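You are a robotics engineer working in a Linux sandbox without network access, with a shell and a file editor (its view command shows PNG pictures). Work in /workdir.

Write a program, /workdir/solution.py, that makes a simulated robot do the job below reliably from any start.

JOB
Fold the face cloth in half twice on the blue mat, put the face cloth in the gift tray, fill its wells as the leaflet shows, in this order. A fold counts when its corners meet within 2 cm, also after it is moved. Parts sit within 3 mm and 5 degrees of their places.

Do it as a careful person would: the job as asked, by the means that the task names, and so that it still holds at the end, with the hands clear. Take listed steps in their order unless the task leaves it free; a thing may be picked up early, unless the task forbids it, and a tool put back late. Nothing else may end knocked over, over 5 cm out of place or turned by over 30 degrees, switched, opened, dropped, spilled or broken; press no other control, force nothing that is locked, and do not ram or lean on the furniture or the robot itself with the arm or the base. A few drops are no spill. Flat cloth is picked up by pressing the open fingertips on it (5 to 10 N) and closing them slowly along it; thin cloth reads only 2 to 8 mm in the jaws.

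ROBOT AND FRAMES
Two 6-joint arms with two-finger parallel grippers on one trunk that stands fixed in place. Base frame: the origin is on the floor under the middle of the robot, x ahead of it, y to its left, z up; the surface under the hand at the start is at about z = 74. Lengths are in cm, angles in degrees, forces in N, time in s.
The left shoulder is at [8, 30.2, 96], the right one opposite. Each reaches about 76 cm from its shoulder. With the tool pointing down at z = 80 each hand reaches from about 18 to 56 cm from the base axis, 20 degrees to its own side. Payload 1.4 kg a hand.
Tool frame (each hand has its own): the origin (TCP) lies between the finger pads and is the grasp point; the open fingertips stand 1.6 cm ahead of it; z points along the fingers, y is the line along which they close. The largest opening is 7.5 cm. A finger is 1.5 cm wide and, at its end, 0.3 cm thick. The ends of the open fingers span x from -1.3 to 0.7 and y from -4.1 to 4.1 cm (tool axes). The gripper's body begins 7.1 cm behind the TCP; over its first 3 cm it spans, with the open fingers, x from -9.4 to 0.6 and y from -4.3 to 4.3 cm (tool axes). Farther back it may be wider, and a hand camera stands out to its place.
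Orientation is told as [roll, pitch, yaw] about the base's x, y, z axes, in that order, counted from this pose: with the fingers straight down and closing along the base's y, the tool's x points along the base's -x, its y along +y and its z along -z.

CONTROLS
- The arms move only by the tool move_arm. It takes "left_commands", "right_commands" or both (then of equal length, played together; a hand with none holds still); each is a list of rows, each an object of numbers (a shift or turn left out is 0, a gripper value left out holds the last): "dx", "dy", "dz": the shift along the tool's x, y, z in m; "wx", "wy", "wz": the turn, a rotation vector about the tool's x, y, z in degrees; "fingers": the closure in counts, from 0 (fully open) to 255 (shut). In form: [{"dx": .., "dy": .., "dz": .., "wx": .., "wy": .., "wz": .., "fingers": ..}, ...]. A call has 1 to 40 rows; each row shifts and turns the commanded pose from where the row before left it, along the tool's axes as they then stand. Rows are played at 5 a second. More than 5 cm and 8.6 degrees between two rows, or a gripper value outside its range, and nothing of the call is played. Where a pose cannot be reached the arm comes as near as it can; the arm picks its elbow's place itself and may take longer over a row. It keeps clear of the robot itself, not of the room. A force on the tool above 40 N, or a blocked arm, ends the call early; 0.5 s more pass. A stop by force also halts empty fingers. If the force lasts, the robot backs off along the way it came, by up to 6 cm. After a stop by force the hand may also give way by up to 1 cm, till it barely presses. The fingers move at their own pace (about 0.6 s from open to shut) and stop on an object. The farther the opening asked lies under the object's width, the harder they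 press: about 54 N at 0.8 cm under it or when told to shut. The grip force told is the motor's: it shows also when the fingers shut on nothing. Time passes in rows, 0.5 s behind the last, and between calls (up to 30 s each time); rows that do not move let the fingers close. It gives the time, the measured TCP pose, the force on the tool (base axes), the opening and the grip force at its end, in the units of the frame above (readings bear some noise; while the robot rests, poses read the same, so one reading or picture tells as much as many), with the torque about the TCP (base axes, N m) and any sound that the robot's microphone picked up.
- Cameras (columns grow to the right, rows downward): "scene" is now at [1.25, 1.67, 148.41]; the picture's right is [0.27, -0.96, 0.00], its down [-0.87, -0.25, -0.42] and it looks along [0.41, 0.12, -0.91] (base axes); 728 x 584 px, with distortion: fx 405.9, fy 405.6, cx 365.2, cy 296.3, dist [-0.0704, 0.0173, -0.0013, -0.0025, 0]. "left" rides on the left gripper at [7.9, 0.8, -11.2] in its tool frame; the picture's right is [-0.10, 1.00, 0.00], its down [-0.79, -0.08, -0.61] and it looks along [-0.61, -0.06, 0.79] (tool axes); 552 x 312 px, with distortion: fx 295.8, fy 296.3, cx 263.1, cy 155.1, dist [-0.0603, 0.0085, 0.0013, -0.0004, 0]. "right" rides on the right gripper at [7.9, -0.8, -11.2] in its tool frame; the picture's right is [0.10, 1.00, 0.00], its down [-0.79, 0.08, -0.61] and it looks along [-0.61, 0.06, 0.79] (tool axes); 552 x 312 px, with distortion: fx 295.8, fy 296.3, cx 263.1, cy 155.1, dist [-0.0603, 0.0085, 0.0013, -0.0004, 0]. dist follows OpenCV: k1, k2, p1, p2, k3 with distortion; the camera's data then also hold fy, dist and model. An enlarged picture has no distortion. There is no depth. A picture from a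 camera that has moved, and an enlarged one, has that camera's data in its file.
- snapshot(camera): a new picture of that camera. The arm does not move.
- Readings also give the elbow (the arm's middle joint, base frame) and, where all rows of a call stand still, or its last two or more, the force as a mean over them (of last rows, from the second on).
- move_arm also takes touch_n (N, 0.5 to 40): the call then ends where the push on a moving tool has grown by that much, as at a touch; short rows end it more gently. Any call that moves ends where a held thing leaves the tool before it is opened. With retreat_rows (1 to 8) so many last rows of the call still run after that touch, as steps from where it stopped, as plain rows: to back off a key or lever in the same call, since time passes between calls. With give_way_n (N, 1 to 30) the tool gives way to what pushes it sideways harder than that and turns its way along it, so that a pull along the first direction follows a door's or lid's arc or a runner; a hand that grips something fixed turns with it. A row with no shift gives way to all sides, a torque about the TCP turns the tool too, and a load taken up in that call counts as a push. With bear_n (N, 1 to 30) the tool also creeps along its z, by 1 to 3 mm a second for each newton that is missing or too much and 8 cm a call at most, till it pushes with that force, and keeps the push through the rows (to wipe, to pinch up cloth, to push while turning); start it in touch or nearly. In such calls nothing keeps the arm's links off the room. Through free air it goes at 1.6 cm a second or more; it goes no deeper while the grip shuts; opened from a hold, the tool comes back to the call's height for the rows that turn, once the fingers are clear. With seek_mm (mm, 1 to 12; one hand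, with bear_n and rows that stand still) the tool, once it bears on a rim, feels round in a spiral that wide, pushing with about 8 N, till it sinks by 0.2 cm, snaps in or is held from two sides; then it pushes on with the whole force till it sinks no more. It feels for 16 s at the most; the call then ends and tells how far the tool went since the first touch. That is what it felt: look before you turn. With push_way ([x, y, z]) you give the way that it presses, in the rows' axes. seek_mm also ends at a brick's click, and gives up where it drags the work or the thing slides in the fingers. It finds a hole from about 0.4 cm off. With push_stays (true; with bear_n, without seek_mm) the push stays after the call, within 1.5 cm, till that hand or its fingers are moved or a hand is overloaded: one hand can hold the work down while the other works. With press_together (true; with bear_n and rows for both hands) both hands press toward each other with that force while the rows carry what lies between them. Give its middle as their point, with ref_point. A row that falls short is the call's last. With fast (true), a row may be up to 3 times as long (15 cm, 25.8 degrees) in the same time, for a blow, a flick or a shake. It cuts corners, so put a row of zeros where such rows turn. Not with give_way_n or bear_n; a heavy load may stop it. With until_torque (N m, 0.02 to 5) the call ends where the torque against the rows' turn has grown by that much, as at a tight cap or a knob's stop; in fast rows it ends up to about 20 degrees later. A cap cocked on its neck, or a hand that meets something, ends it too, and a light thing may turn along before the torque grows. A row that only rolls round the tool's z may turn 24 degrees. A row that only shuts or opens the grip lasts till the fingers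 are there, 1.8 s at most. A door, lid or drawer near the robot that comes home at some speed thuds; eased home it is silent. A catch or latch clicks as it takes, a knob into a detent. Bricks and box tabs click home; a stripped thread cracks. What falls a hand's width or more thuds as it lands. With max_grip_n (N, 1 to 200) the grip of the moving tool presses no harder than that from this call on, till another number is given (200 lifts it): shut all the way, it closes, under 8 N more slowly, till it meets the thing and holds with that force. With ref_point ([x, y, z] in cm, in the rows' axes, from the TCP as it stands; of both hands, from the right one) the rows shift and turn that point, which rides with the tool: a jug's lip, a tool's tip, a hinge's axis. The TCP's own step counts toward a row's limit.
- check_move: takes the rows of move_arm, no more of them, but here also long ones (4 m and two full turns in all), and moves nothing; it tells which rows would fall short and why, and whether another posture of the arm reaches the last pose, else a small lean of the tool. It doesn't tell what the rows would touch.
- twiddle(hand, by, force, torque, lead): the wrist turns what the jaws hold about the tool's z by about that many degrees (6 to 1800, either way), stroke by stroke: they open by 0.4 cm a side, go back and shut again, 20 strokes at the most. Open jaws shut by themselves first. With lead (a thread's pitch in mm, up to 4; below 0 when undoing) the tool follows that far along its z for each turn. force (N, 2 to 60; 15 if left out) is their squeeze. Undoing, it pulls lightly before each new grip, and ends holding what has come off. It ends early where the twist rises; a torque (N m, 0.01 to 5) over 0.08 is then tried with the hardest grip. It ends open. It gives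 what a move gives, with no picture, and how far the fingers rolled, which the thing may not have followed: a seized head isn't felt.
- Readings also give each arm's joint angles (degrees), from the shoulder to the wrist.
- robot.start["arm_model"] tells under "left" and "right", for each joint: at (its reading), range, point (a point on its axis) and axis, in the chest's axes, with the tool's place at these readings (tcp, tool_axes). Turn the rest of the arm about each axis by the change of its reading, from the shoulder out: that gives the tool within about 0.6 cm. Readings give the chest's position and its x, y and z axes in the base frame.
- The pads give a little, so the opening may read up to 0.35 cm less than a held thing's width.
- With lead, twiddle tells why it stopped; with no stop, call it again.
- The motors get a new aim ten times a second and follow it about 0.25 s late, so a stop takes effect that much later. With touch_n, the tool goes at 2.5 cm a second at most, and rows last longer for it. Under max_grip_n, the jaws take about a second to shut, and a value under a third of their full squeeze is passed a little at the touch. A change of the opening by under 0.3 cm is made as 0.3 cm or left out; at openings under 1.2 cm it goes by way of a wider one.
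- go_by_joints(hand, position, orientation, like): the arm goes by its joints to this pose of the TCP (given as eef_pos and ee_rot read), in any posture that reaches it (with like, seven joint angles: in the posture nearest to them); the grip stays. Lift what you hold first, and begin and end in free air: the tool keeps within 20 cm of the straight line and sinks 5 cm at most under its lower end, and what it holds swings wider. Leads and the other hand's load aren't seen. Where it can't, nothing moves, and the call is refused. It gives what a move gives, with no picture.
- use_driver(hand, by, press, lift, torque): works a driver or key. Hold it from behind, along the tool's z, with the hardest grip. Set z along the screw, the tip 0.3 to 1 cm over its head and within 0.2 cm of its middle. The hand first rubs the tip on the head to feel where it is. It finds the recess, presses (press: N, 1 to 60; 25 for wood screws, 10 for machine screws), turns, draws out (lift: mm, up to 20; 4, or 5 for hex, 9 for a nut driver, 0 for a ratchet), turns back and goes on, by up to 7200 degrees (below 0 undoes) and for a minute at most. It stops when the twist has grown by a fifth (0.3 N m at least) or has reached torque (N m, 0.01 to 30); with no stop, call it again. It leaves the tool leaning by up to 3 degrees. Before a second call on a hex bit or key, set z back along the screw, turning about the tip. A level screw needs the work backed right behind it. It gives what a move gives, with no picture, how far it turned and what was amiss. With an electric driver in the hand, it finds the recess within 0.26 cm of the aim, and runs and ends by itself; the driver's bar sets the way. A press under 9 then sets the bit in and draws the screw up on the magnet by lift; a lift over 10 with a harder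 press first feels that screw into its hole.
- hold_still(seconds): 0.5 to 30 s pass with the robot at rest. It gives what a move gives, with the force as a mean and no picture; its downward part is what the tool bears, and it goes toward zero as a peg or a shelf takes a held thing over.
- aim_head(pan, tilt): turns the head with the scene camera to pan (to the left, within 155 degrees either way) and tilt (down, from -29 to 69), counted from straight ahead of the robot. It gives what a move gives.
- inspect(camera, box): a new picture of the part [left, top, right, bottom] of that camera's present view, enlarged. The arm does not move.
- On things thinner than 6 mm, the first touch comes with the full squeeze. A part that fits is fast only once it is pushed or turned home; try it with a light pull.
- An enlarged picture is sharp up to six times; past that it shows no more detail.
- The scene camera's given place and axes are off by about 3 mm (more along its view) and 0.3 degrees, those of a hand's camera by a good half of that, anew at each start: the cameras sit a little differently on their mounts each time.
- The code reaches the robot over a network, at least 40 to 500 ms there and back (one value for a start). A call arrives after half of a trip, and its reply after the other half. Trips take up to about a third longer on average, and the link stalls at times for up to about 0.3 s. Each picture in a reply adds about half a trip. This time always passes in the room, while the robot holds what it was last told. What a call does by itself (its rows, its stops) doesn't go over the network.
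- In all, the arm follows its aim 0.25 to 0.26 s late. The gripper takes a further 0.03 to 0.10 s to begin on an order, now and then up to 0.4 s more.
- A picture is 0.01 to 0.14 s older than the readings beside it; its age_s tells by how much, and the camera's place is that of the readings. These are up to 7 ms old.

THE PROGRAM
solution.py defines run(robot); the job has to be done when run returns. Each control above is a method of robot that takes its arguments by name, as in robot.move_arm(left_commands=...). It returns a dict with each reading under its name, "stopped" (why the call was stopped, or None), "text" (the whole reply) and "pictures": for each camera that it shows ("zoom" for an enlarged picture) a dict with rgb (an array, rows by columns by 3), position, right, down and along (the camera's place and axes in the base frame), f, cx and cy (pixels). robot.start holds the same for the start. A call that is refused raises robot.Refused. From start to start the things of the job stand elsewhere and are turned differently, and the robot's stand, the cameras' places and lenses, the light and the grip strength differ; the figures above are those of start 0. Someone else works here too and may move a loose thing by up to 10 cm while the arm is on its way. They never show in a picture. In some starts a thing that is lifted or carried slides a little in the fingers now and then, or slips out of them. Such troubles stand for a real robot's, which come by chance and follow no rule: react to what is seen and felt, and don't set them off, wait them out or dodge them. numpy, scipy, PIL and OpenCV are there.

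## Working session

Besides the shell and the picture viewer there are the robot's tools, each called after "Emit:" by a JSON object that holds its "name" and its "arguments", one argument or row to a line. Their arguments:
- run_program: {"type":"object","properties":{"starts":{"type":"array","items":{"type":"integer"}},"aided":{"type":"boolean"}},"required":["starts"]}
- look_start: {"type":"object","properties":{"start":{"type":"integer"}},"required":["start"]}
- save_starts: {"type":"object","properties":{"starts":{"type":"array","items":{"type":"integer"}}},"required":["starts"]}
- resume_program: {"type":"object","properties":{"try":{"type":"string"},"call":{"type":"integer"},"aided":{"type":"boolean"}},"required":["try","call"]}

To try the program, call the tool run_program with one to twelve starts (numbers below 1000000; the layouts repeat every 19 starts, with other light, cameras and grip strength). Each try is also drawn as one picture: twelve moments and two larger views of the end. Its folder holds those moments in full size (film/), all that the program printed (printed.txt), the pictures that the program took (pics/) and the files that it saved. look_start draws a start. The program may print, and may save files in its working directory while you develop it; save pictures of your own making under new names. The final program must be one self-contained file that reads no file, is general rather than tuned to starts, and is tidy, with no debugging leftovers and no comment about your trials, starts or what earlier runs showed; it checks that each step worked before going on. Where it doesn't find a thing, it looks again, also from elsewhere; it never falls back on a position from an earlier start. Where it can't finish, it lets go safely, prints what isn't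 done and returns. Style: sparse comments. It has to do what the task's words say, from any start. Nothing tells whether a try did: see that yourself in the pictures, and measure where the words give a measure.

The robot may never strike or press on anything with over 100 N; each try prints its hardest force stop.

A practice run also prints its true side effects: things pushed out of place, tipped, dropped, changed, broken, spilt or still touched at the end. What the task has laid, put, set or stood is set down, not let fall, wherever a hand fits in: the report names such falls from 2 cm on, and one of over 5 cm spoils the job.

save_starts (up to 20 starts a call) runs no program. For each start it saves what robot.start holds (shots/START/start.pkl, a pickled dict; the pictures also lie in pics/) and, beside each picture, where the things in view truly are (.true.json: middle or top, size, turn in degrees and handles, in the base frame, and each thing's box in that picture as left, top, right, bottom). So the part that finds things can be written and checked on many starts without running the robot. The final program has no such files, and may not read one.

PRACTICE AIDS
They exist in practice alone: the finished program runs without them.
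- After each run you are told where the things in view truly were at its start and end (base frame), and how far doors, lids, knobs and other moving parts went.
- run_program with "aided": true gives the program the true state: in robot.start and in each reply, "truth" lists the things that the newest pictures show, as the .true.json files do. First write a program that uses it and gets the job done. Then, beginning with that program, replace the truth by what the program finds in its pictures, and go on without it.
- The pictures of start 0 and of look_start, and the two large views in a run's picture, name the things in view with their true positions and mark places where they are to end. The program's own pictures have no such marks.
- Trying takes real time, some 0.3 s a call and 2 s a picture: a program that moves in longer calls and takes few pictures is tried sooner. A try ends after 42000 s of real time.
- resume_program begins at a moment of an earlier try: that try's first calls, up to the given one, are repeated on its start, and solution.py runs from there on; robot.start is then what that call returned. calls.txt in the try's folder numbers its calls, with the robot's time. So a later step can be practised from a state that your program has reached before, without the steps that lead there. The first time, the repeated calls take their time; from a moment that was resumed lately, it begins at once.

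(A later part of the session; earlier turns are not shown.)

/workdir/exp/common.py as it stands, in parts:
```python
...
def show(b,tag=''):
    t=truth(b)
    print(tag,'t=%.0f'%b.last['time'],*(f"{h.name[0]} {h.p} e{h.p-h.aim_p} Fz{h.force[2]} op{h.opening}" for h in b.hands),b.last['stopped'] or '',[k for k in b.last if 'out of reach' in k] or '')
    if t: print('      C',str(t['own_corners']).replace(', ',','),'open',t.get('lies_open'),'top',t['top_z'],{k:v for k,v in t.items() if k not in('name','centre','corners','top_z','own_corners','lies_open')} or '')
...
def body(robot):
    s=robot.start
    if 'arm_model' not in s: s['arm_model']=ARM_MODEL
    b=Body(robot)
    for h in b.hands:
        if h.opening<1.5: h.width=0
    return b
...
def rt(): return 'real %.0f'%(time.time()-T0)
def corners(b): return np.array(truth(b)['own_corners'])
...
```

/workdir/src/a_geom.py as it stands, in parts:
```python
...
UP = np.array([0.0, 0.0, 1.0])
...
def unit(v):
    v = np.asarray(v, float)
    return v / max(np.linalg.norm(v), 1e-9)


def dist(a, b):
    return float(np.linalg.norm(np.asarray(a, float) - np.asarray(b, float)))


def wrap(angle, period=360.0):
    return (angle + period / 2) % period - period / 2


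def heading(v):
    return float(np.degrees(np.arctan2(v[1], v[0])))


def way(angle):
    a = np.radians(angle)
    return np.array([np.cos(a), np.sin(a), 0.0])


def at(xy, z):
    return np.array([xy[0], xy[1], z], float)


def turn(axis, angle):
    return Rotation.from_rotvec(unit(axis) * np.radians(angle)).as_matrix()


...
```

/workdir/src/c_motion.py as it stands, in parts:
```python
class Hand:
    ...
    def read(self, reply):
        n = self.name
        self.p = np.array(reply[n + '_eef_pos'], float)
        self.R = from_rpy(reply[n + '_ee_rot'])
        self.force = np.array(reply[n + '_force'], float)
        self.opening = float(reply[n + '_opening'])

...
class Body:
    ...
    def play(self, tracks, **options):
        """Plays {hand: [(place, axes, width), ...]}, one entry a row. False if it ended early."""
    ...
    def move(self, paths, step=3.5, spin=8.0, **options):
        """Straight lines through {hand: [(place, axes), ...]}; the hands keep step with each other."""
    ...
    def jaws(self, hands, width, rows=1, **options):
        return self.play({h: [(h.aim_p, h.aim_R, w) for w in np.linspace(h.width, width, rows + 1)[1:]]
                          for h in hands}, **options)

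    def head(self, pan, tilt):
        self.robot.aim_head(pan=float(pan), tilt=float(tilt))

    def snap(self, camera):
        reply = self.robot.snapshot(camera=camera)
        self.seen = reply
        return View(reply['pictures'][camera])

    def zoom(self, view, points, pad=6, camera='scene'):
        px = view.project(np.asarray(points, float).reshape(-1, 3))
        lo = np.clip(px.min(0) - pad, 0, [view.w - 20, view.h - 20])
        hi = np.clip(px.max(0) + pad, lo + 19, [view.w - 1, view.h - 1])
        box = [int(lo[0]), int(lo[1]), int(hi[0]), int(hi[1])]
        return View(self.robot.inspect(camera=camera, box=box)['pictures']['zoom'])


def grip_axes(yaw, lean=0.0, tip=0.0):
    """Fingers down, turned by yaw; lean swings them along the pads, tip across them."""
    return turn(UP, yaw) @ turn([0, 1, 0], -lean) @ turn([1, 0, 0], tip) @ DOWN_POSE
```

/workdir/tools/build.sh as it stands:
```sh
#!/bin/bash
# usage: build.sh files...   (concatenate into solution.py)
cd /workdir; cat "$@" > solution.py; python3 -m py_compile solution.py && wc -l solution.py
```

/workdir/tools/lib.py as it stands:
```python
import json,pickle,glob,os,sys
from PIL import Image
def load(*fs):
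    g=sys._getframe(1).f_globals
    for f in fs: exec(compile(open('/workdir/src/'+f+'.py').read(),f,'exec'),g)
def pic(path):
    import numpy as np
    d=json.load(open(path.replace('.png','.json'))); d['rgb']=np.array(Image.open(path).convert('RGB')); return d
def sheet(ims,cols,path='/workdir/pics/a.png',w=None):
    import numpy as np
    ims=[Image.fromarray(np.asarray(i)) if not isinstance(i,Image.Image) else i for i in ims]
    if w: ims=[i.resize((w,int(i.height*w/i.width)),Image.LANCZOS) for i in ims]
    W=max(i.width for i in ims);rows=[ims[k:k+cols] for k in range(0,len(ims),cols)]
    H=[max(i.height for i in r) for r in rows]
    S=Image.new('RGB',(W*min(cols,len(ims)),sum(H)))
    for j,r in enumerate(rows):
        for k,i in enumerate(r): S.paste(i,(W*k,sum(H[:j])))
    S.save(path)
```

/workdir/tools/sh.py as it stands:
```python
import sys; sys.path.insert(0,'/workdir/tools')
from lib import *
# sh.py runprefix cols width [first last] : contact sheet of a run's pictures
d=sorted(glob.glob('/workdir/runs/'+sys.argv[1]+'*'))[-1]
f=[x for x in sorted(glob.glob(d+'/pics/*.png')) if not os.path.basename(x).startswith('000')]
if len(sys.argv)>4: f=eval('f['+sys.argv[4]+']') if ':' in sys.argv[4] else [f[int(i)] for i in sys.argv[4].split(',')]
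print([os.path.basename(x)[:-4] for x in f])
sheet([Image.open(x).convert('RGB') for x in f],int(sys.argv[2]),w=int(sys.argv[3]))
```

Emit:
{"name": "resume_program", "arguments": {
  "try": "007_start8",
  "call": 22,
  "aided": true
}}

```text
start 8: the program ran to its end; ended at 75 s after 31 calls; force stops 0; side effects: none; picture: runs/008_start8/film.png
truly, at the start (base frame, cm): face cloth middle [34.2, 9.8, 76.2], its own corners [[36.8, 16.9, 74.8], [28.9, 10.5, 74.3], [31.7, -4.2, 74.3], [43.5, 15.4, 74.4]], 33% lying open; blue mat top [52.2, 12.0, 74.0], turned 90.0 degrees; gift tray top [32.2, -21.6, 74.5], turned 91.0 degrees; gift tray middle [38.7, -21.5, 75.4], turned -89.0 degrees; bath oil bottle middle [42.5, 29.4, 77.8], turned 71.0 degrees; balm tin middle [32.7, 27.6, 75.4], turned 137.0 degrees; bath fizzer middle [20.2, 55.8, 76.2], turned -132.0 degrees; lilac soap middle [43.5, 55.9, 77.0], turned -76.0 degrees; nail brush middle [24.9, 33.7, 76.3], turned -118.0 degrees; goods board middle [34.2, 45.4, 74.4], turned -91.0 degrees
truly, at the end (base frame, cm): face cloth middle [32.1, 8.4, 74.6], its own corners [[26.2, 22.6, 74.3], [24.4, -4.5, 74.4], [25.4, -4.7, 75.5], [26.5, 22.5, 75.4]], 51% lying open; blue mat top [52.2, 12.0, 74.0], turned 90.0 degrees; gift tray top [32.2, -21.6, 74.5], turned 91.0 degrees; gift tray middle [38.7, -21.5, 75.4], turned -89.0 degrees; bath oil bottle middle [42.5, 29.4, 77.8], turned 71.0 degrees; balm tin middle [32.7, 27.7, 75.4], turned 137.0 degrees; bath fizzer middle [20.2, 55.8, 76.2], turned -132.0 degrees; lilac soap middle [43.5, 55.9, 77.0], turned -76.0 degrees; nail brush middle [24.9, 33.7, 76.3], turned -118.0 degrees; goods board middle [34.2, 45.4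, 74.4], turned -91.0 degrees
51 top 77.6 
open t=45 l [29.7 21.1 77. ] e[ 0.  -0.3  0. ] Fz1.4 op3.02 r [28.2 -2.6 77. ] e[ 0.7  0.2 -0. ] Fz4.3 op3.02  
      C [[26.2,22.9,74.3],[24.7,-4.5,74.5],[27.4,-4.3,77.8],[28.5,21.8,78.9]] open 0.52 top 78.9 
(25, 88, 1)real 233 t=48 l [27.3 21.4 88. ] e[ 0.1 -0.   0. ] Fz-0.6 op3.02 r [25.1 -3.3 87.3] e[ 0.1 -0.5 -0.7] Fz-2.2 op3.05  
      C [[26.2,22.9,74.3],[24.4,-4.5,74.4],[25.4,-4.6,75.5],[26.5,22.8,75.4]] open 0.51 top 75.7 
endreal 240 t=51 l [21.9 47.9 97.8] e[-0.1 -0.1 -0.2] Fz-0.9 op3.02 r [ 25.2 -25.5  95.4] e[ 0.2 -0.5 -0.6] Fz-1.0 op3.05  
      C [[26.2,22.9,74.3],[24.4,-4.5,74.4],[25.4,-4.6,75.5],[26.5,22.8,75.4]] open 0.51 top 75.7 
bear t=58 l [31.9 22.  76.7] e[-0.2 -0.3 -0.9] Fz0.1 op5.52 r [ 25.2 -25.5  95.4] e[ 0.2 -0.5 -0.6] Fz-1.5 op3.05  
      C [[26.2,22.9,74.3],[24.4,-4.5,74.4],[25.4,-4.6,75.5],[26.5,22.8,75.4]] open 0.51 top 75.7 
head pan, tilt: [10.0, 62.0]
closed t=61 l [31.7 19.6 76. ] e[-0.2  0.1 -0.7] Fz6.9 op0.0 r [ 25.2 -25.5  95.4] e[ 0.2 -0.5 -0.6] Fz-0.2 op3.05  
      C [[26.5,22.3,74.3],[24.4,-4.5,74.4],[25.4,-4.7,75.5],[27.0,22.0,75.3]] open 0.5 top 75.7 
head pan, tilt: [10.0, 62.0] real 283
up t=62 l [31.7 16.6 80.6] e[-0.   0.  -0.4] Fz-2.4 op0.0 r [ 25.2 -25.5  95.4] e[ 0.2 -0.5 -0.6] Fz-0.1 op3.05  
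      C [[26.2,22.6,74.3],[24.4,-4.5,74.4],[25.4,-4.7,75.5],[26.5,22.5,75.4]] open 0.51 top 75.7 
up t=65 l [31.4  9.1 84.9] e[ 0.1  0.1 -0.2] Fz1.0 op0.0 r [ 25.2 -25.5  95.4] e[ 0.2 -0.5 -0.6] Fz-0.2 op3.05  
      C [[26.2,22.6,74.3],[24.4,-4.5,74.4],[25.4,-4.7,75.5],[26.5,22.5,75.4]] open 0.51 top 75.7 
down t=68 l [31.3 -2.5 77.8] e[ 0.2 -0.2  0. ] Fz0.5 op0.0 r [ 25.2 -25.5  95.4] e[ 0.2 -0.5 -0.6] Fz0.4 op3.05  
      C [[26.2,22.6,74.3],[24.4,-4.5,74.4],[25.4,-4.7,75.5],[26.5,22.5,75.4]] open 0.51 top 75.7 
open t=70 l [31.1 -2.5 77.8] e[ 0.1 -0.1 -0. ] Fz0.4 op3.5 r [ 25.3 -25.5  95.4] e[ 0.3 -0.5 -0.6] Fz-0.4 op3.05  
      C [[26.2,22.6,74.3],[24.4,-4.5,74.4],[25.4,-4.7,75.5],[26.5,22.5,75.4]] open 0.51 top 75.7 
up t=71 l [31.3 -3.2 78.9] e[0. 0. 0.] Fz0.6 op3.5 r [ 25.3 -25.5  95.4] e[ 0.3 -0.5 -0.6] Fz-0.4 op3.05  ['left hand out of reach, approached as far as the arm can']
      C [[26.2,22.6,74.3],[24.4,-4.5,74.4],[25.4,-4.7,75.5],[26.5,22.5,75.4]] open 0.51 top 75.7 
endreal 332 t=75 l [24.6 40.1 96.5] e[-0.4  0.1  0.5] Fz-2.3 op3.5 r [ 25.3 -25.5  95.4] e[ 0.3 -0.5 -0.6] Fz0.1 op3.05  
      C [[26.2,22.6,74.3],[24.4,-4.5,74.4],[25.4,-4.7,75.5],[26.5,22.5,75.4]] open 0.51 top 75.7
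```

```bash
cd /workdir; python3 tools/sh.py 008 4 500 -15:; head -20 runs/008*/printed.txt
```

```text
['033_zoom', '035_left', '036_right', '038_left', '039_right', '043_zoom', '048_left', '050_left', '052_left', '054_zoom', '058_left', '059_zoom', '061_left', '063_left', '066_zoom']
(39, 85, 0.5)real 164 t=41 l [41.2 19.9 84.9] e[-0.  -0.3 -0.1] Fz-2.3 op0.42 r [38.8 -3.9 84.4] e[-0.2 -0.  -0.6] Fz-0.5 op0.34  
      C [[26.5,22.9,74.3],[25.6,-4.6,74.4],[39.8,-5.7,82.3],[42.2,21.4,84.1]] open 0.6 top 85.2 
(27.5, 77, 1)real 185 t=43 l [29.8 20.9 77.1] e[ 0.1 -0.5  0.1] Fz3.8 op0.42 r [27.7 -2.7 76.8] e[ 0.2  0.1 -0.2] Fz0.9 op0.34  
      C [[26.1,22.9,74.3],[25.1,-4.6,74.4],[29.5,-4.6,75.2],[31.1,22.5,76.7]] open 0.51 top 77.6 
open t=45 l [29.7 21.1 77. ] e[ 0.  -0.3  0. ] Fz1.4 op3.02 r [28.2 -2.6 77. ] e[ 0.7  0.2 -0. ] Fz4.3 op3.02  
      C [[26.2,22.9,74.3],[24.7,-4.5,74.5],[27.4,-4.3,77.8],[28.5,21.8,78.9]] open 0.52 top 78.9 
(25, 88, 1)real 233 t=48 l [27.3 21.4 88. ] e[ 0.1 -0.   0. ] Fz-0.6 op3.02 r [25.1 -3.3 87.3] e[ 0.1 -0.5 -0.7] Fz-2.2 op3.05  
      C [[26.2,22.9,74.3],[24.4,-4.5,74.4],[25.4,-4.6,75.5],[26.5,22.8,75.4]] open 0.51 top 75.7 
endreal 240 t=51 l [21.9 47.9 97.8] e[-0.1 -0.1 -0.2] Fz-0.9 op3.02 r [ 25.2 -25.5  95.4] e[ 0.2 -0.5 -0.6] Fz-1.0 op3.05  
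      C [[26.2,22.9,74.3],[24.4,-4.5,74.4],[25.4,-4.6,75.5],[26.5,22.8,75.4]] open 0.51 top 75.7 
bear t=58 l [31.9 22.  76.7] e[-0.2 -0.3 -0.9] Fz0.1 op5.52 r [ 25.2 -25.5  95.4] e[ 0.2 -0.5 -0.6] Fz-1.5 op3.05  
      C [[26.2,22.9,74.3],[24.4,-4.5,74.4],[25.4,-4.6,75.5],[26.5,22.8,75.4]] open 0.51 top 75.7 
head pan, tilt: [10.0, 62.0]
closed t=61 l [31.7 19.6 76. ] e[-0.2  0.1 -0.7] Fz6.9 op0.0 r [ 25.2 -25.5  95.4] e[ 0.2 -0.5 -0.6] Fz-0.2 op3.05  
      C [[26.5,22.3,74.3],[24.4,-4.5,74.4],[25.4,-4.7,75.5],[27.0,22.0,75.3]] open 0.5 top 75.7 
head pan, tilt: [10.0, 62.0] real 283
up t=62 l [31.7 16.6 80.6] e[-0.   0.  -0.4] Fz-2.4 op0.0 r [ 25.2 -25.5  95.4] e[ 0.2 -0.5 -0.6] Fz-0.1 op3.05  
      C [[26.2,22.6,74.3],[24.4,-4.5,74.4],[25.4,-4.7,75.5],[26.5,22.5,75.4]] open 0.51 top 75.7 
up t=65 l [31.4  9.1 84.9] e[ 0.1  0.1 -0.2] Fz1.0 op0.0 r [ 25.2 -25.5  95.4] e[ 0.2 -0.5 -0.6] Fz-0.2 op3.05  
      C [[26.2,22.6,74.3],[24.4,-4.5,74.4],[25.4,-4.7,75.5],[26.5,22.5,75.4]] open 0.51 top 75.7 
```

View /workdir/pics/a.png

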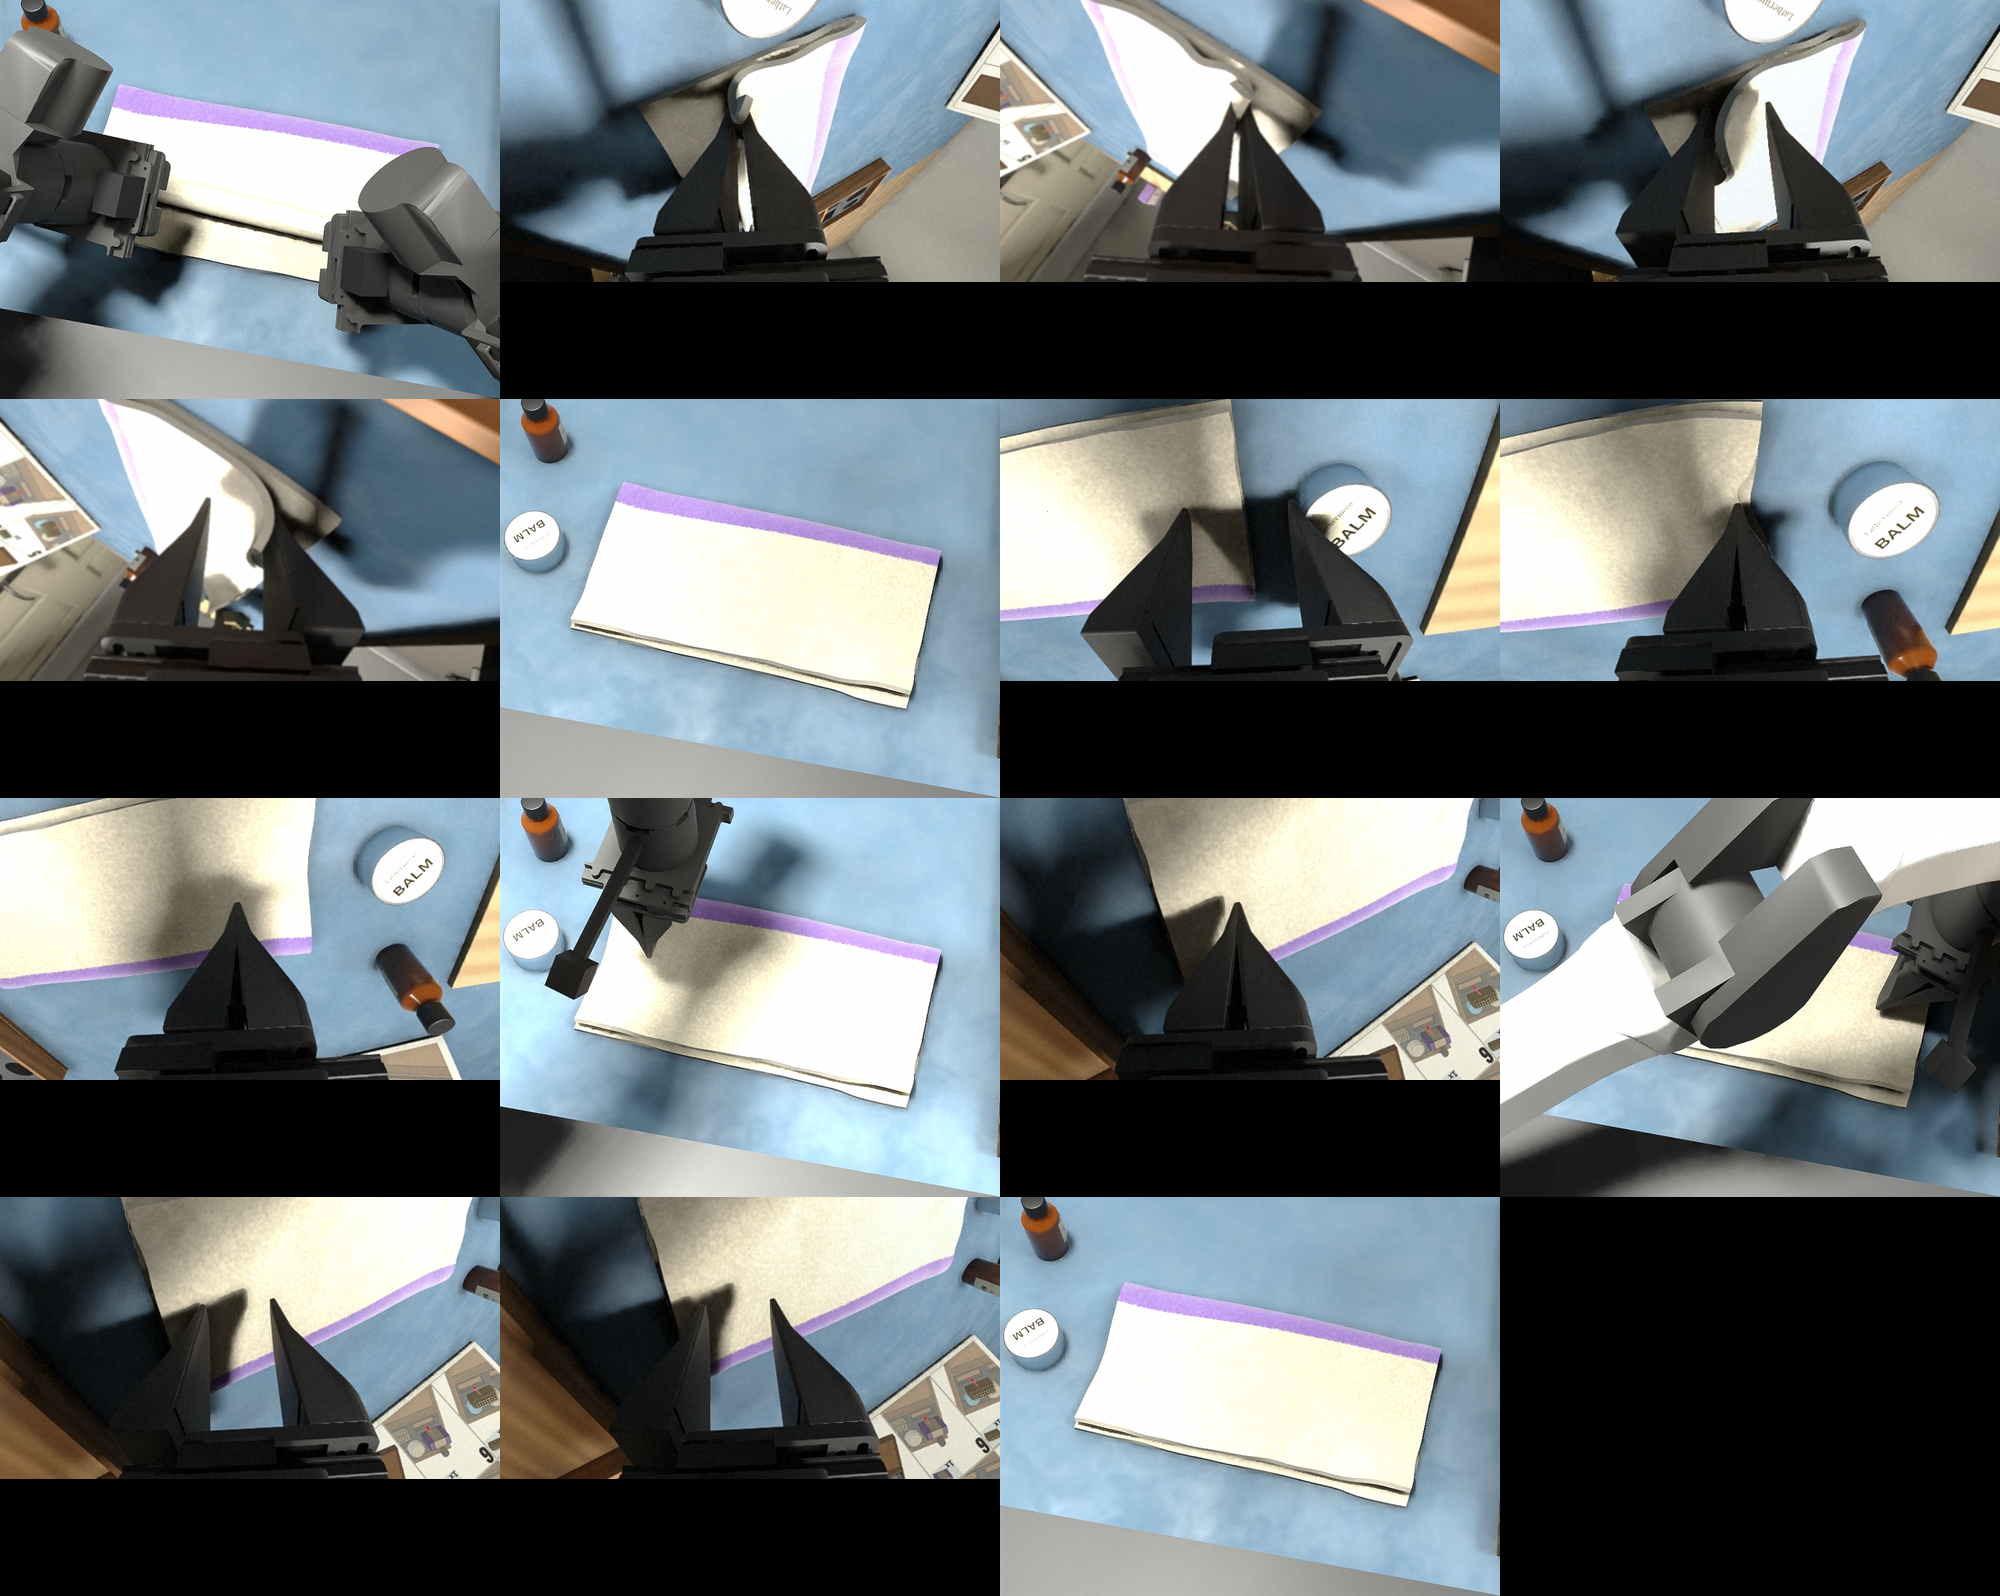

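```bash
cd /workdir; grep -n "5[01]\.[0-9] s" runs/008*/calls.txt
cat >> exp/common.py <<'E'
def tool_at(point,R,w,which):
    """TCP that puts the fingertip on the tool's y side `which` at point"""
    return point-R@np.array([-.3,which*w/2,1.6])
def pinch2(b,h,edge,inward,w,out=1.,tip=12,lean=0,flip=False,force=6,rows=8,keep=1.,slide=0,pics=True):
    d=way(inward);n=np.cross(UP,d); yaw=wrap(inward+(90 if flip else -90))
    R=turn(n,-tip)@grip_axes(yaw,lean)
    s=1 if R[:,1]@d<0 else -1   # outer finger's side
    o=at(edge,74.1)-d*out
    p=tool_at(o,R,w,s)
    b.jaws([h],w)
    b.move({h:[(p+UP*8,R),(p+UP*.8,R)]})
    dn=(R.T@-UP).tolist()
    b.play({h:[(h.aim_p,R,None)]*12},bear_n=force,push_way=dn);show(b,'bear want z %.1f'%p[2])
    h.aim_p=at(h.aim_p,h.p[2]);o[2]+=h.p[2]-p[2]
    if pics: b.snap(h.name)
    tr=[]
    if slide:
        tr+=[(tool_at(o+d*x,R,w,s),R,None) for x in np.linspace(0,slide,6)[1:]];o=o+d*slide
    tr+=[(tool_at(o+d*keep*(w-x)*np.cos(np.radians(tip)),R,x,s),R,x) for x in np.linspace(w,0,rows+1)[1:]]
    b.play({h:tr+tr[-1:]*2},bear_n=force,push_way=dn);show(b,'closed '+rt())
    h.aim_p=at(h.aim_p,h.p[2])
    if pics: b.snap(h.name)
    return R
E
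cat > exp/e5.py <<'E'

def run(robot):
    b=body(robot);L,R=b.hands
    sc=b.snap('scene');box=[[22,-9,74],[22,26,74],[44,-9,74],[44,26,74]]
    C=corners(b)
    e=(C[0]+C[3])/2;f=(C[1]+C[2])/2;d=unit(at(f-e,0));n=np.cross(UP,d)
    mid=e+n*6
    Rg=pinch2(b,L,mid,heading(d),4.5,out=1,tip=14,flip=True,keep=.8)
    p=L.aim_p.copy()
    b.move({L:[(p+d*3+UP*5,Rg)]},step=1.5);show(b,'up')
    b.snap('left');b.zoom(sc,box)
    if L.opening<.2: return
    b.move({L:[(p+d*10.5+UP*9,Rg)]},step=1.5);show(b,'up')
    R2=turn(n,25)@grip_axes(heading(d)+90)
    b.move({L:[(p+d*17+UP*6,R2),(at(f+n*6-d*2.5,78.3),R2)]},step=1.5);show(b,'down')
    b.snap('left');b.zoom(sc,box)
    b.jaws([L],3.5);show(b,'open');b.snap('left')
    b.move({L:[(L.aim_p+d*1+UP*3,R2),(L.aim_p+UP*10,Rg)]},step=2);show(b,'up')
    b.snap('left')
    b.move({L:[([25,40,96],grip_axes(0))]});show(b,'end'+rt())
    b.zoom(sc,box)
E
tools/build.sh src/a_geom.py src/b_kin.py src/c_motion.py exp/common.py exp/e5.py
```

```text
33:33 51.3 s move_arm
34:34 51.5 s inspect
328 solution.py
```

Emit:
{"name": "resume_program", "arguments": {
  "try": "008_start8",
  "call": 33,
  "aided": true
}}

```text
start 8: the program ran to its end; ended at 77 s after 20 calls; force stops 0; side effects: none; picture: runs/009_start8/film.png
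truly, at the start (base frame, cm): face cloth middle [34.2, 9.8, 76.2], its own corners [[36.8, 16.9, 74.8], [28.9, 10.5, 74.3], [31.7, -4.2, 74.3], [43.5, 15.4, 74.4]], 33% lying open; blue mat top [52.2, 12.0, 74.0], turned 90.0 degrees; gift tray top [32.2, -21.6, 74.5], turned 91.0 degrees; gift tray middle [38.7, -21.5, 75.4], turned -89.0 degrees; bath oil bottle middle [42.5, 29.4, 77.8], turned 71.0 degrees; balm tin middle [32.7, 27.6, 75.4], turned 137.0 degrees; bath fizzer middle [20.2, 55.8, 76.2], turned -132.0 degrees; lilac soap middle [43.5, 55.9, 77.0], turned -76.0 degrees; nail brush middle [24.9, 33.7, 76.3], turned -118.0 degrees; goods board middle [34.2, 45.4, 74.4], turned -91.0 degrees
truly, at the end (base frame, cm): face cloth middle [32.2, 2.7, 75.3], its own corners [[26.5, 0.0, 76.1], [24.4, -4.0, 74.4], [25.3, -4.1, 75.2], [26.8, -4.3, 75.8]], 27% lying open; blue mat top [52.2, 12.0, 74.0], turned 90.0 degrees; gift tray top [32.2, -21.6, 74.5], turned 91.0 degrees; gift tray middle [38.7, -21.5, 75.4], turned -89.0 degrees; bath oil bottle middle [42.5, 29.4, 77.8], turned 71.0 degrees; balm tin middle [32.7, 27.7, 75.4], turned 137.0 degrees; bath fizzer middle [20.2, 55.8, 76.2], turned -132.0 degrees; lilac soap middle [43.5, 55.9, 77.0], turned -76.0 degrees; nail brush middle [24.9, 33.7, 76.3], turned -118.0 degrees; goods board middle [34.2, 45.4, 74.4], turned -91.0 degrees
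bear want z 76.2 t=59 l [31.9 22.  76.1] e[-0.1  0.3 -0.9] Fz7.7 op4.51 r [ 25.2 -25.5  95.4] e[ 0. -0.  0.] Fz-0.4 op3.05  
      C [[26.3,22.9,74.3],[24.4,-4.5,74.4],[25.4,-4.6,75.5],[26.5,22.8,75.4]] open 0.51 top 75.7 
closed real 229 t=62 l [31.7 20.7 76. ] e[-0.3  0.3  0.5] Fz7.6 op0.45 r [ 25.2 -25.5  95.4] e[ 0. -0.  0.] Fz-0.8 op3.05  
      C [[27.4,20.8,75.8],[24.4,-3.9,74.4],[25.4,-4.0,75.5],[29.2,20.2,78.3]] open 0.48 top 78.3 
up t=64 l [31.7 17.7 80.6] e[-0.   0.3 -0.4] Fz-0.9 op0.42 r [ 25.2 -25.5  95.4] e[ 0. -0.  0.] Fz-0.3 op3.05  
      C [[27.2,17.0,79.3],[24.4,-3.9,74.4],[25.4,-4.0,75.5],[28.2,16.6,82.2]] open 0.43 top 82.2 
up t=66 l [31.4 10.3 84.6] e[ 0.   0.3 -0.4] Fz-0.5 op0.42 r [ 25.2 -25.5  95.4] e[ 0. -0.  0.] Fz-0.7 op3.05  
      C [[26.8,11.2,83.3],[24.4,-3.9,74.4],[25.4,-4.0,75.5],[27.1,10.4,85.4]] open 0.33 top 85.4 
down t=69 l [31.3 -2.4 77.9] e[ 0.2  0.  -0.4] Fz0.4 op0.39 r [ 25.2 -25.5  95.4] e[ 0.1 -0.   0. ] Fz0.3 op3.05  
      C [[27.4,0.0,76.1],[24.4,-4.0,74.4],[25.4,-4.1,75.5],[27.6,-3.3,77.9]] open 0.27 top 78.3 
open t=71 l [31.2 -2.2 77.9] e[ 0.2  0.1 -0.4] Fz1.2 op3.5 r [ 25.2 -25.5  95.4] e[ 0.1 -0.   0. ] Fz-0.3 op3.05  
      C [[27.0,0.2,76.1],[24.4,-3.9,74.4],[25.3,-4.1,75.3],[27.2,-4.0,76.6]] open 0.27 top 78.1 
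up t=72 l [31.2 -2.5 79. ] e[0. 0. 0.] Fz-1.9 op3.5 r [ 25.2 -25.5  95.4] e[ 0.1 -0.   0. ] Fz-0.5 op3.05  ['left hand out of reach, approached as far as the arm can']
      C [[27.0,0.2,76.1],[24.4,-3.9,74.4],[25.3,-4.1,75.3],[27.1,-3.8,77.0]] open 0.27 top 78.1 
endreal 402 t=76 l [24.8 40.1 96.6] e[-0.2  0.1  0.6] Fz-1.8 op3.5 r [ 25.2 -25.5  95.4] e[ 0.1 -0.   0. ] Fz-0.6 op3.05  
      C [[26.5,0.0,76.1],[24.4,-4.0,74.4],[25.3,-4.1,75.2],[26.8,-4.3,75.8]] open 0.27 top 78.1
```

```bash
cd /workdir; python3 tools/sh.py 009 4 450 -9:
```

```text
['050_left', '052_left', '054_left', '056_zoom', '060_left', '061_zoom', '063_left', '065_left', '068_zoom']
```

View /workdir/pics/a.png

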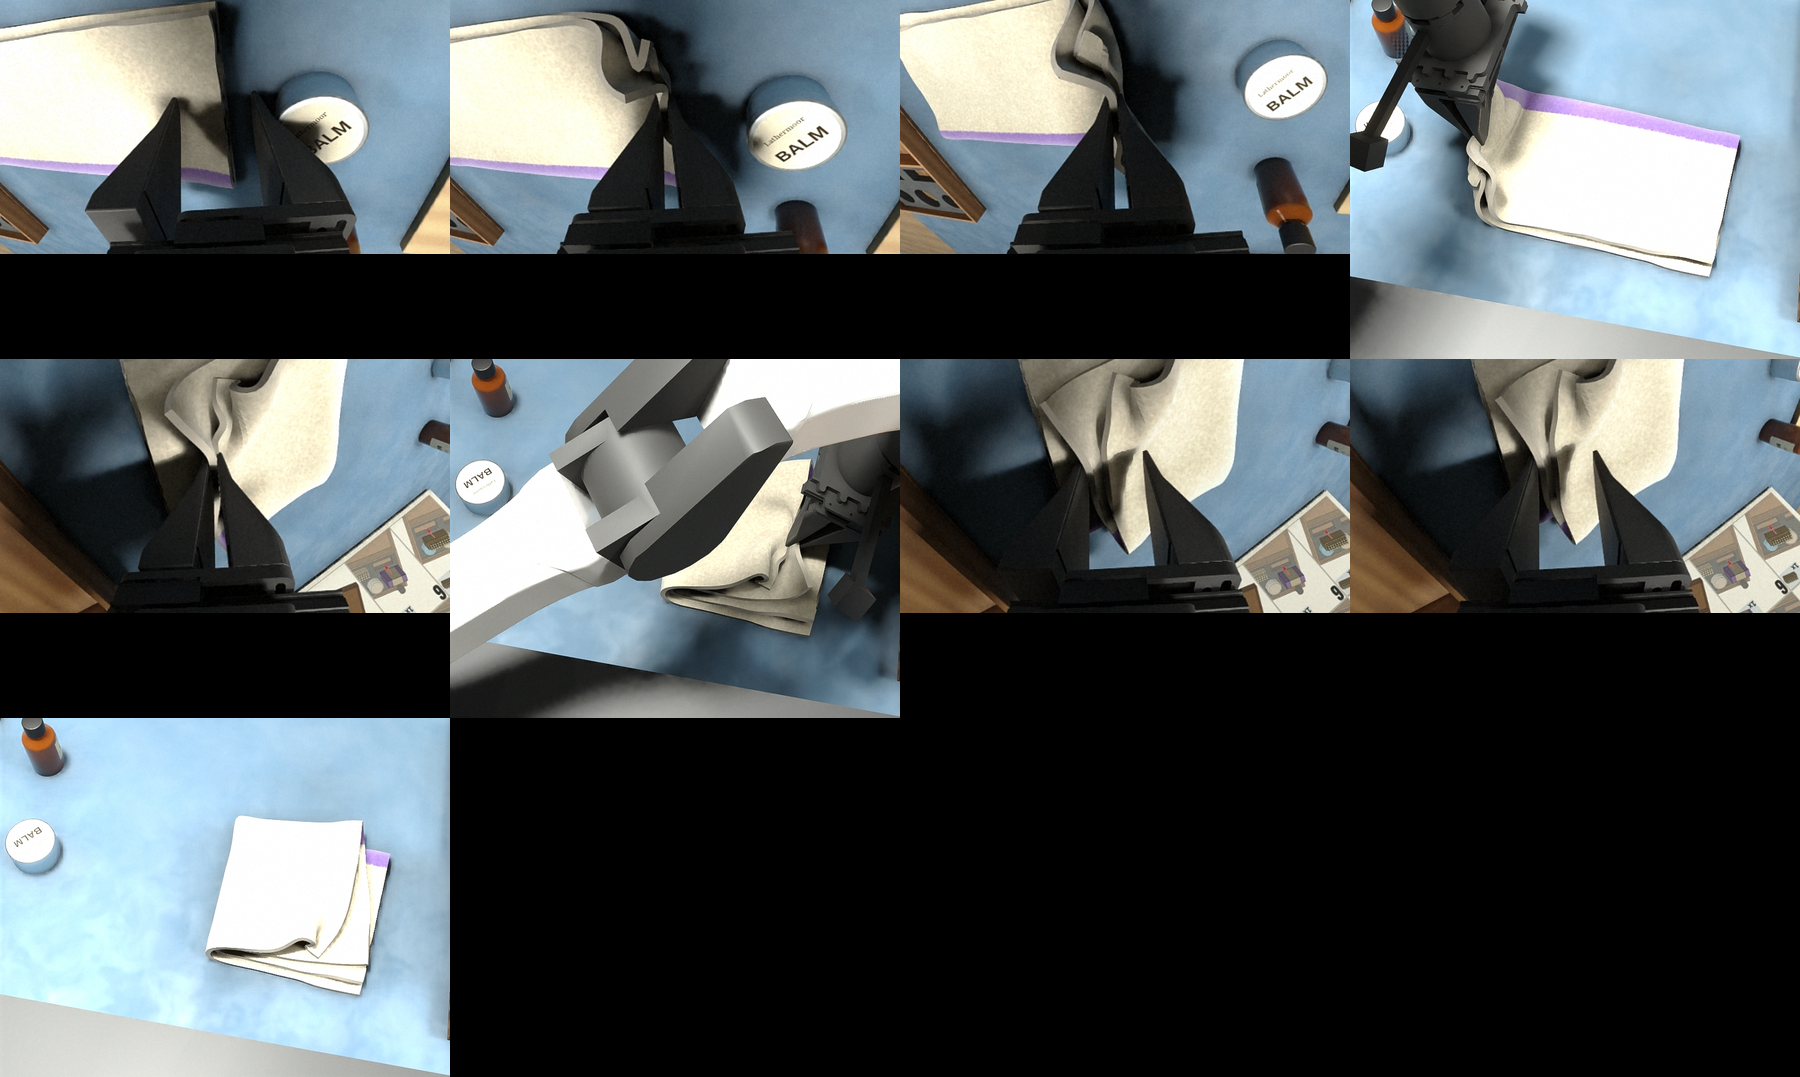

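```bash
cd /workdir; python3 - <<'E'
s=open('exp/common.py').read()
s=s.replace("""    b.play({h:tr+tr[-1:]*2},bear_n""","""    tr=tr+tr[-1:]*2; tr=[(p_,R_,tr[max(i-1,0)][2] if i else None) for i,(p_,R_,_) in enumerate(tr)]
    b.play({h:tr},bear_n""")
s=s.replace("""    print(tag,'t=%.0f'%b.last['time'],*(f"{h.name[0]} {h.p} e{h.p-h.aim_p} Fz{h.force[2]} op{h.opening}" for h in b.hands)""","""    print(tag,'t=%.0f'%b.last['time'],*(f"{h.name[0]} {h.p} Fz{h.force[2]} op{h.opening}" for h in b.hands if h.p[2]<94 or h.opening<1.5)""")
open('exp/common.py','w').write(s)
E
cat > exp/e5.py <<'E'

def run(robot):
    b=body(robot);L,R=b.hands
    sc=b.snap('scene');box=[[22,-9,74],[22,26,74],[44,-9,74],[44,26,74]]
    C=corners(b)
    e=(C[0]+C[3])/2;f=(C[1]+C[2])/2;d=unit(at(f-e,0));n=np.cross(UP,d)
    a=3.5
    mid=e+n*a
    Rg=pinch2(b,L,mid,heading(d),3.5,out=1,tip=4,flip=True,keep=1,force=9)
    p=L.aim_p.copy()
    b.move({L:[(p+d*3+UP*5,Rg)]},step=1.5);show(b,'up')
    b.snap('left');b.zoom(sc,box)
    if L.opening<.2: return
    b.move({L:[(p+d*10.5+UP*10,Rg)]},step=1.5);show(b,'up');b.zoom(sc,box)
    R2=turn(n,25)@grip_axes(heading(d)+90,12)
    b.move({L:[(p+d*17+UP*7,R2),(tool_at(at(f+n*a-d*2.5,76.3),R2,0,0),R2)]},step=1.5);show(b,'down')
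    b.snap('left')
    b.jaws([L],3);show(b,'open');b.snap('left')
    b.move({L:[(L.aim_p+d*2+UP*1,R2),(L.aim_p+d*2+UP*8,Rg)]},step=2);show(b,'up')
    b.move({L:[([25,40,96],grip_axes(0))]});show(b,'end'+rt())
    b.zoom(sc,box)
E
tools/build.sh src/a_geom.py src/b_kin.py src/c_motion.py exp/common.py exp/e5.py
```

```text
329 solution.py
```

Emit:
{"name": "resume_program", "arguments": {
  "try": "008_start8",
  "call": 33,
  "aided": true
}}

```text
start 8: the program ran to its end; ended at 87 s after 19 calls; force stops 0; side effects: none; picture: runs/010_start8/film.png
truly, at the start (base frame, cm): face cloth middle [34.2, 9.8, 76.2], its own corners [[36.8, 16.9, 74.8], [28.9, 10.5, 74.3], [31.7, -4.2, 74.3], [43.5, 15.4, 74.4]], 33% lying open; blue mat top [52.2, 12.0, 74.0], turned 90.0 degrees; gift tray top [32.2, -21.6, 74.5], turned 91.0 degrees; gift tray middle [38.7, -21.5, 75.4], turned -89.0 degrees; bath oil bottle middle [42.5, 29.4, 77.8], turned 71.0 degrees; balm tin middle [32.7, 27.6, 75.4], turned 137.0 degrees; bath fizzer middle [20.2, 55.8, 76.2], turned -132.0 degrees; lilac soap middle [43.5, 55.9, 77.0], turned -76.0 degrees; nail brush middle [24.9, 33.7, 76.3], turned -118.0 degrees; goods board middle [34.2, 45.4, 74.4], turned -91.0 degrees
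truly, at the end (base frame, cm): face cloth middle [31.8, 3.2, 75.2], its own corners [[26.2, -1.0, 77.1], [24.3, -4.2, 74.4], [24.8, -3.5, 75.3], [26.6, -2.9, 76.6]], 28% lying open; blue mat top [52.2, 12.0, 74.0], turned 90.0 degrees; gift tray top [32.2, -21.6, 74.5], turned 91.0 degrees; gift tray middle [38.7, -21.5, 75.4], turned -89.0 degrees; bath oil bottle middle [42.5, 29.4, 77.8], turned 71.0 degrees; balm tin middle [32.7, 27.6, 75.4], turned 137.0 degrees; bath fizzer middle [20.2, 55.8, 76.2], turned -132.0 degrees; lilac soap middle [43.5, 55.9, 77.0], turned -76.0 degrees; nail brush middle [24.9, 33.7, 76.3], turned -118.0 degrees; goods board middle [34.2, 45.4, 74.4], turned -91.0 degrees
bear want z 75.8 t=59 l [29.3 22.2 75.8] Fz12.2 op3.5  
      C [[26.3,22.9,74.3],[24.4,-4.5,74.4],[25.4,-4.6,75.5],[26.7,22.7,75.4]] open 0.51 top 75.7 
closed real 121 t=67 l [28.7 21.1 76. ] Fz11.7 op0.39  
      C [[26.2,22.7,74.2],[24.3,-4.2,74.4],[24.9,-3.5,75.5],[26.8,22.8,75.1]] open 0.49 top 76.1 
up t=68 l [29.2 17.7 80.5] Fz-1.6 op0.36  
      C [[27.5,20.3,78.9],[24.3,-4.2,74.4],[24.9,-3.5,75.5],[27.4,19.4,79.0]] open 0.45 top 80.1 
up t=71 l [28.9 10.1 85.6] Fz-0.7 op0.36  
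      C [[27.6,12.8,84.3],[24.3,-4.2,74.4],[24.9,-3.5,75.5],[27.3,12.0,84.0]] open 0.35 top 85.1 
down t=75 l [28.  -2.2 77.7] Fz0.6 op0.34  ['left hand out of reach, approached as far as the arm can']
      C [[27.0,-0.3,77.2],[24.3,-4.2,74.4],[24.8,-3.6,75.5],[27.0,0.3,76.3]] open 0.28 top 77.9 
open t=81 l [28.1 -2.2 77.7] Fz0.5 op3.05  
      C [[27.0,0.3,77.5],[24.3,-4.2,74.4],[24.8,-3.5,75.4],[26.5,-2.3,77.3]] open 0.28 top 78.5 
up t=83 l [27.9 -4.1 85.5] Fz-1.0 op3.05  
      C [[26.2,-1.0,77.1],[24.3,-4.2,74.4],[24.8,-3.5,75.3],[26.6,-2.9,76.6]] open 0.28 top 77.1 
endreal 280 t=86  
      C [[26.2,-1.0,77.1],[24.3,-4.2,74.4],[24.8,-3.5,75.3],[26.6,-2.9,76.6]] open 0.28 top 77.1
```

```bash
cd /workdir; python3 tools/sh.py 010 4 450 -8:
```

```text
['050_left', '053_left', '055_left', '056_zoom', '058_zoom', '061_left', '064_left', '068_zoom']
```

View /workdir/pics/a.png

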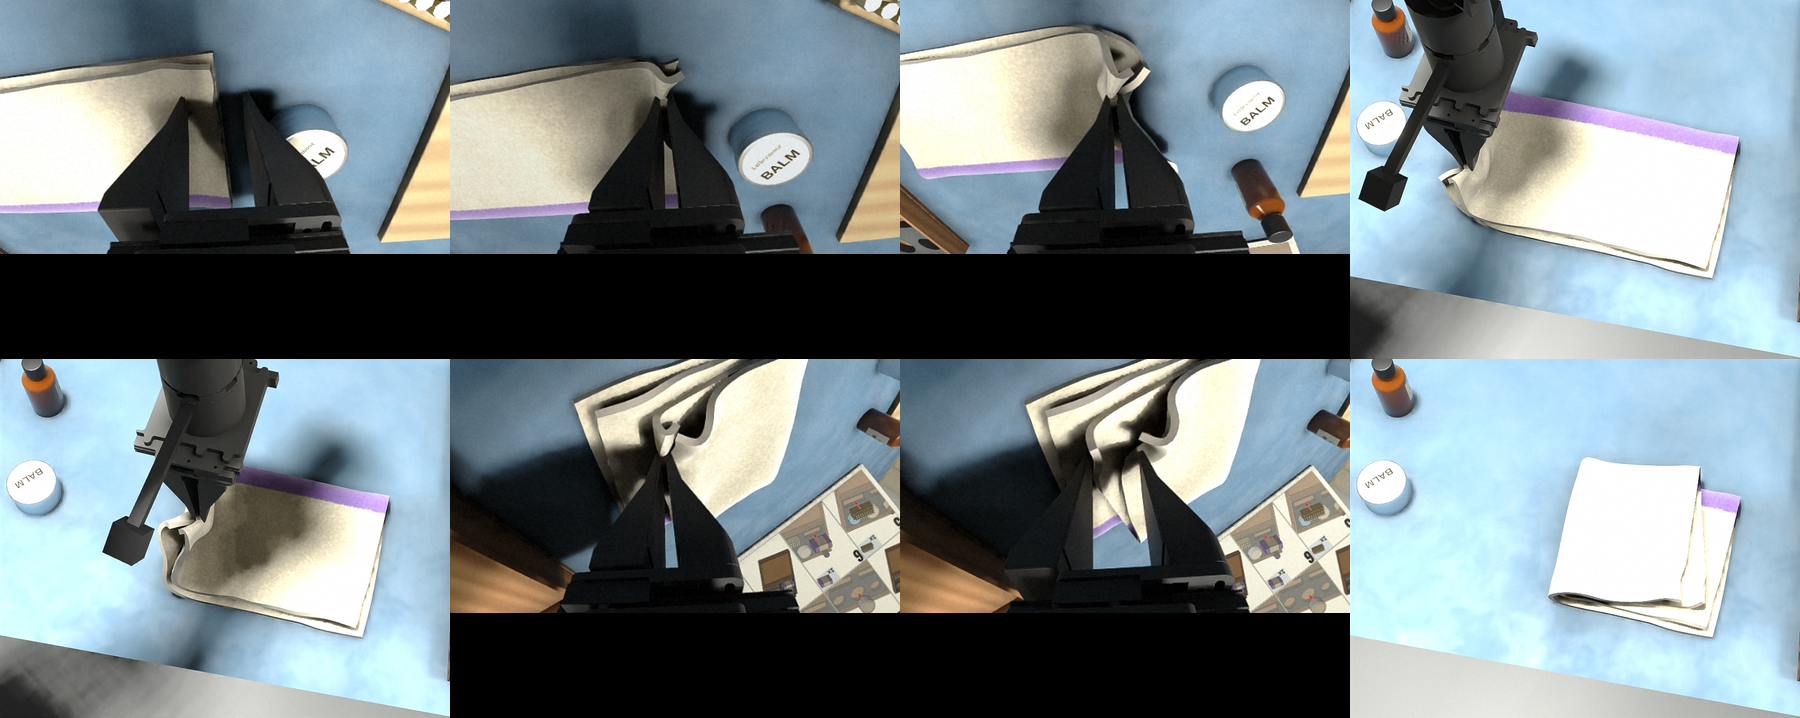

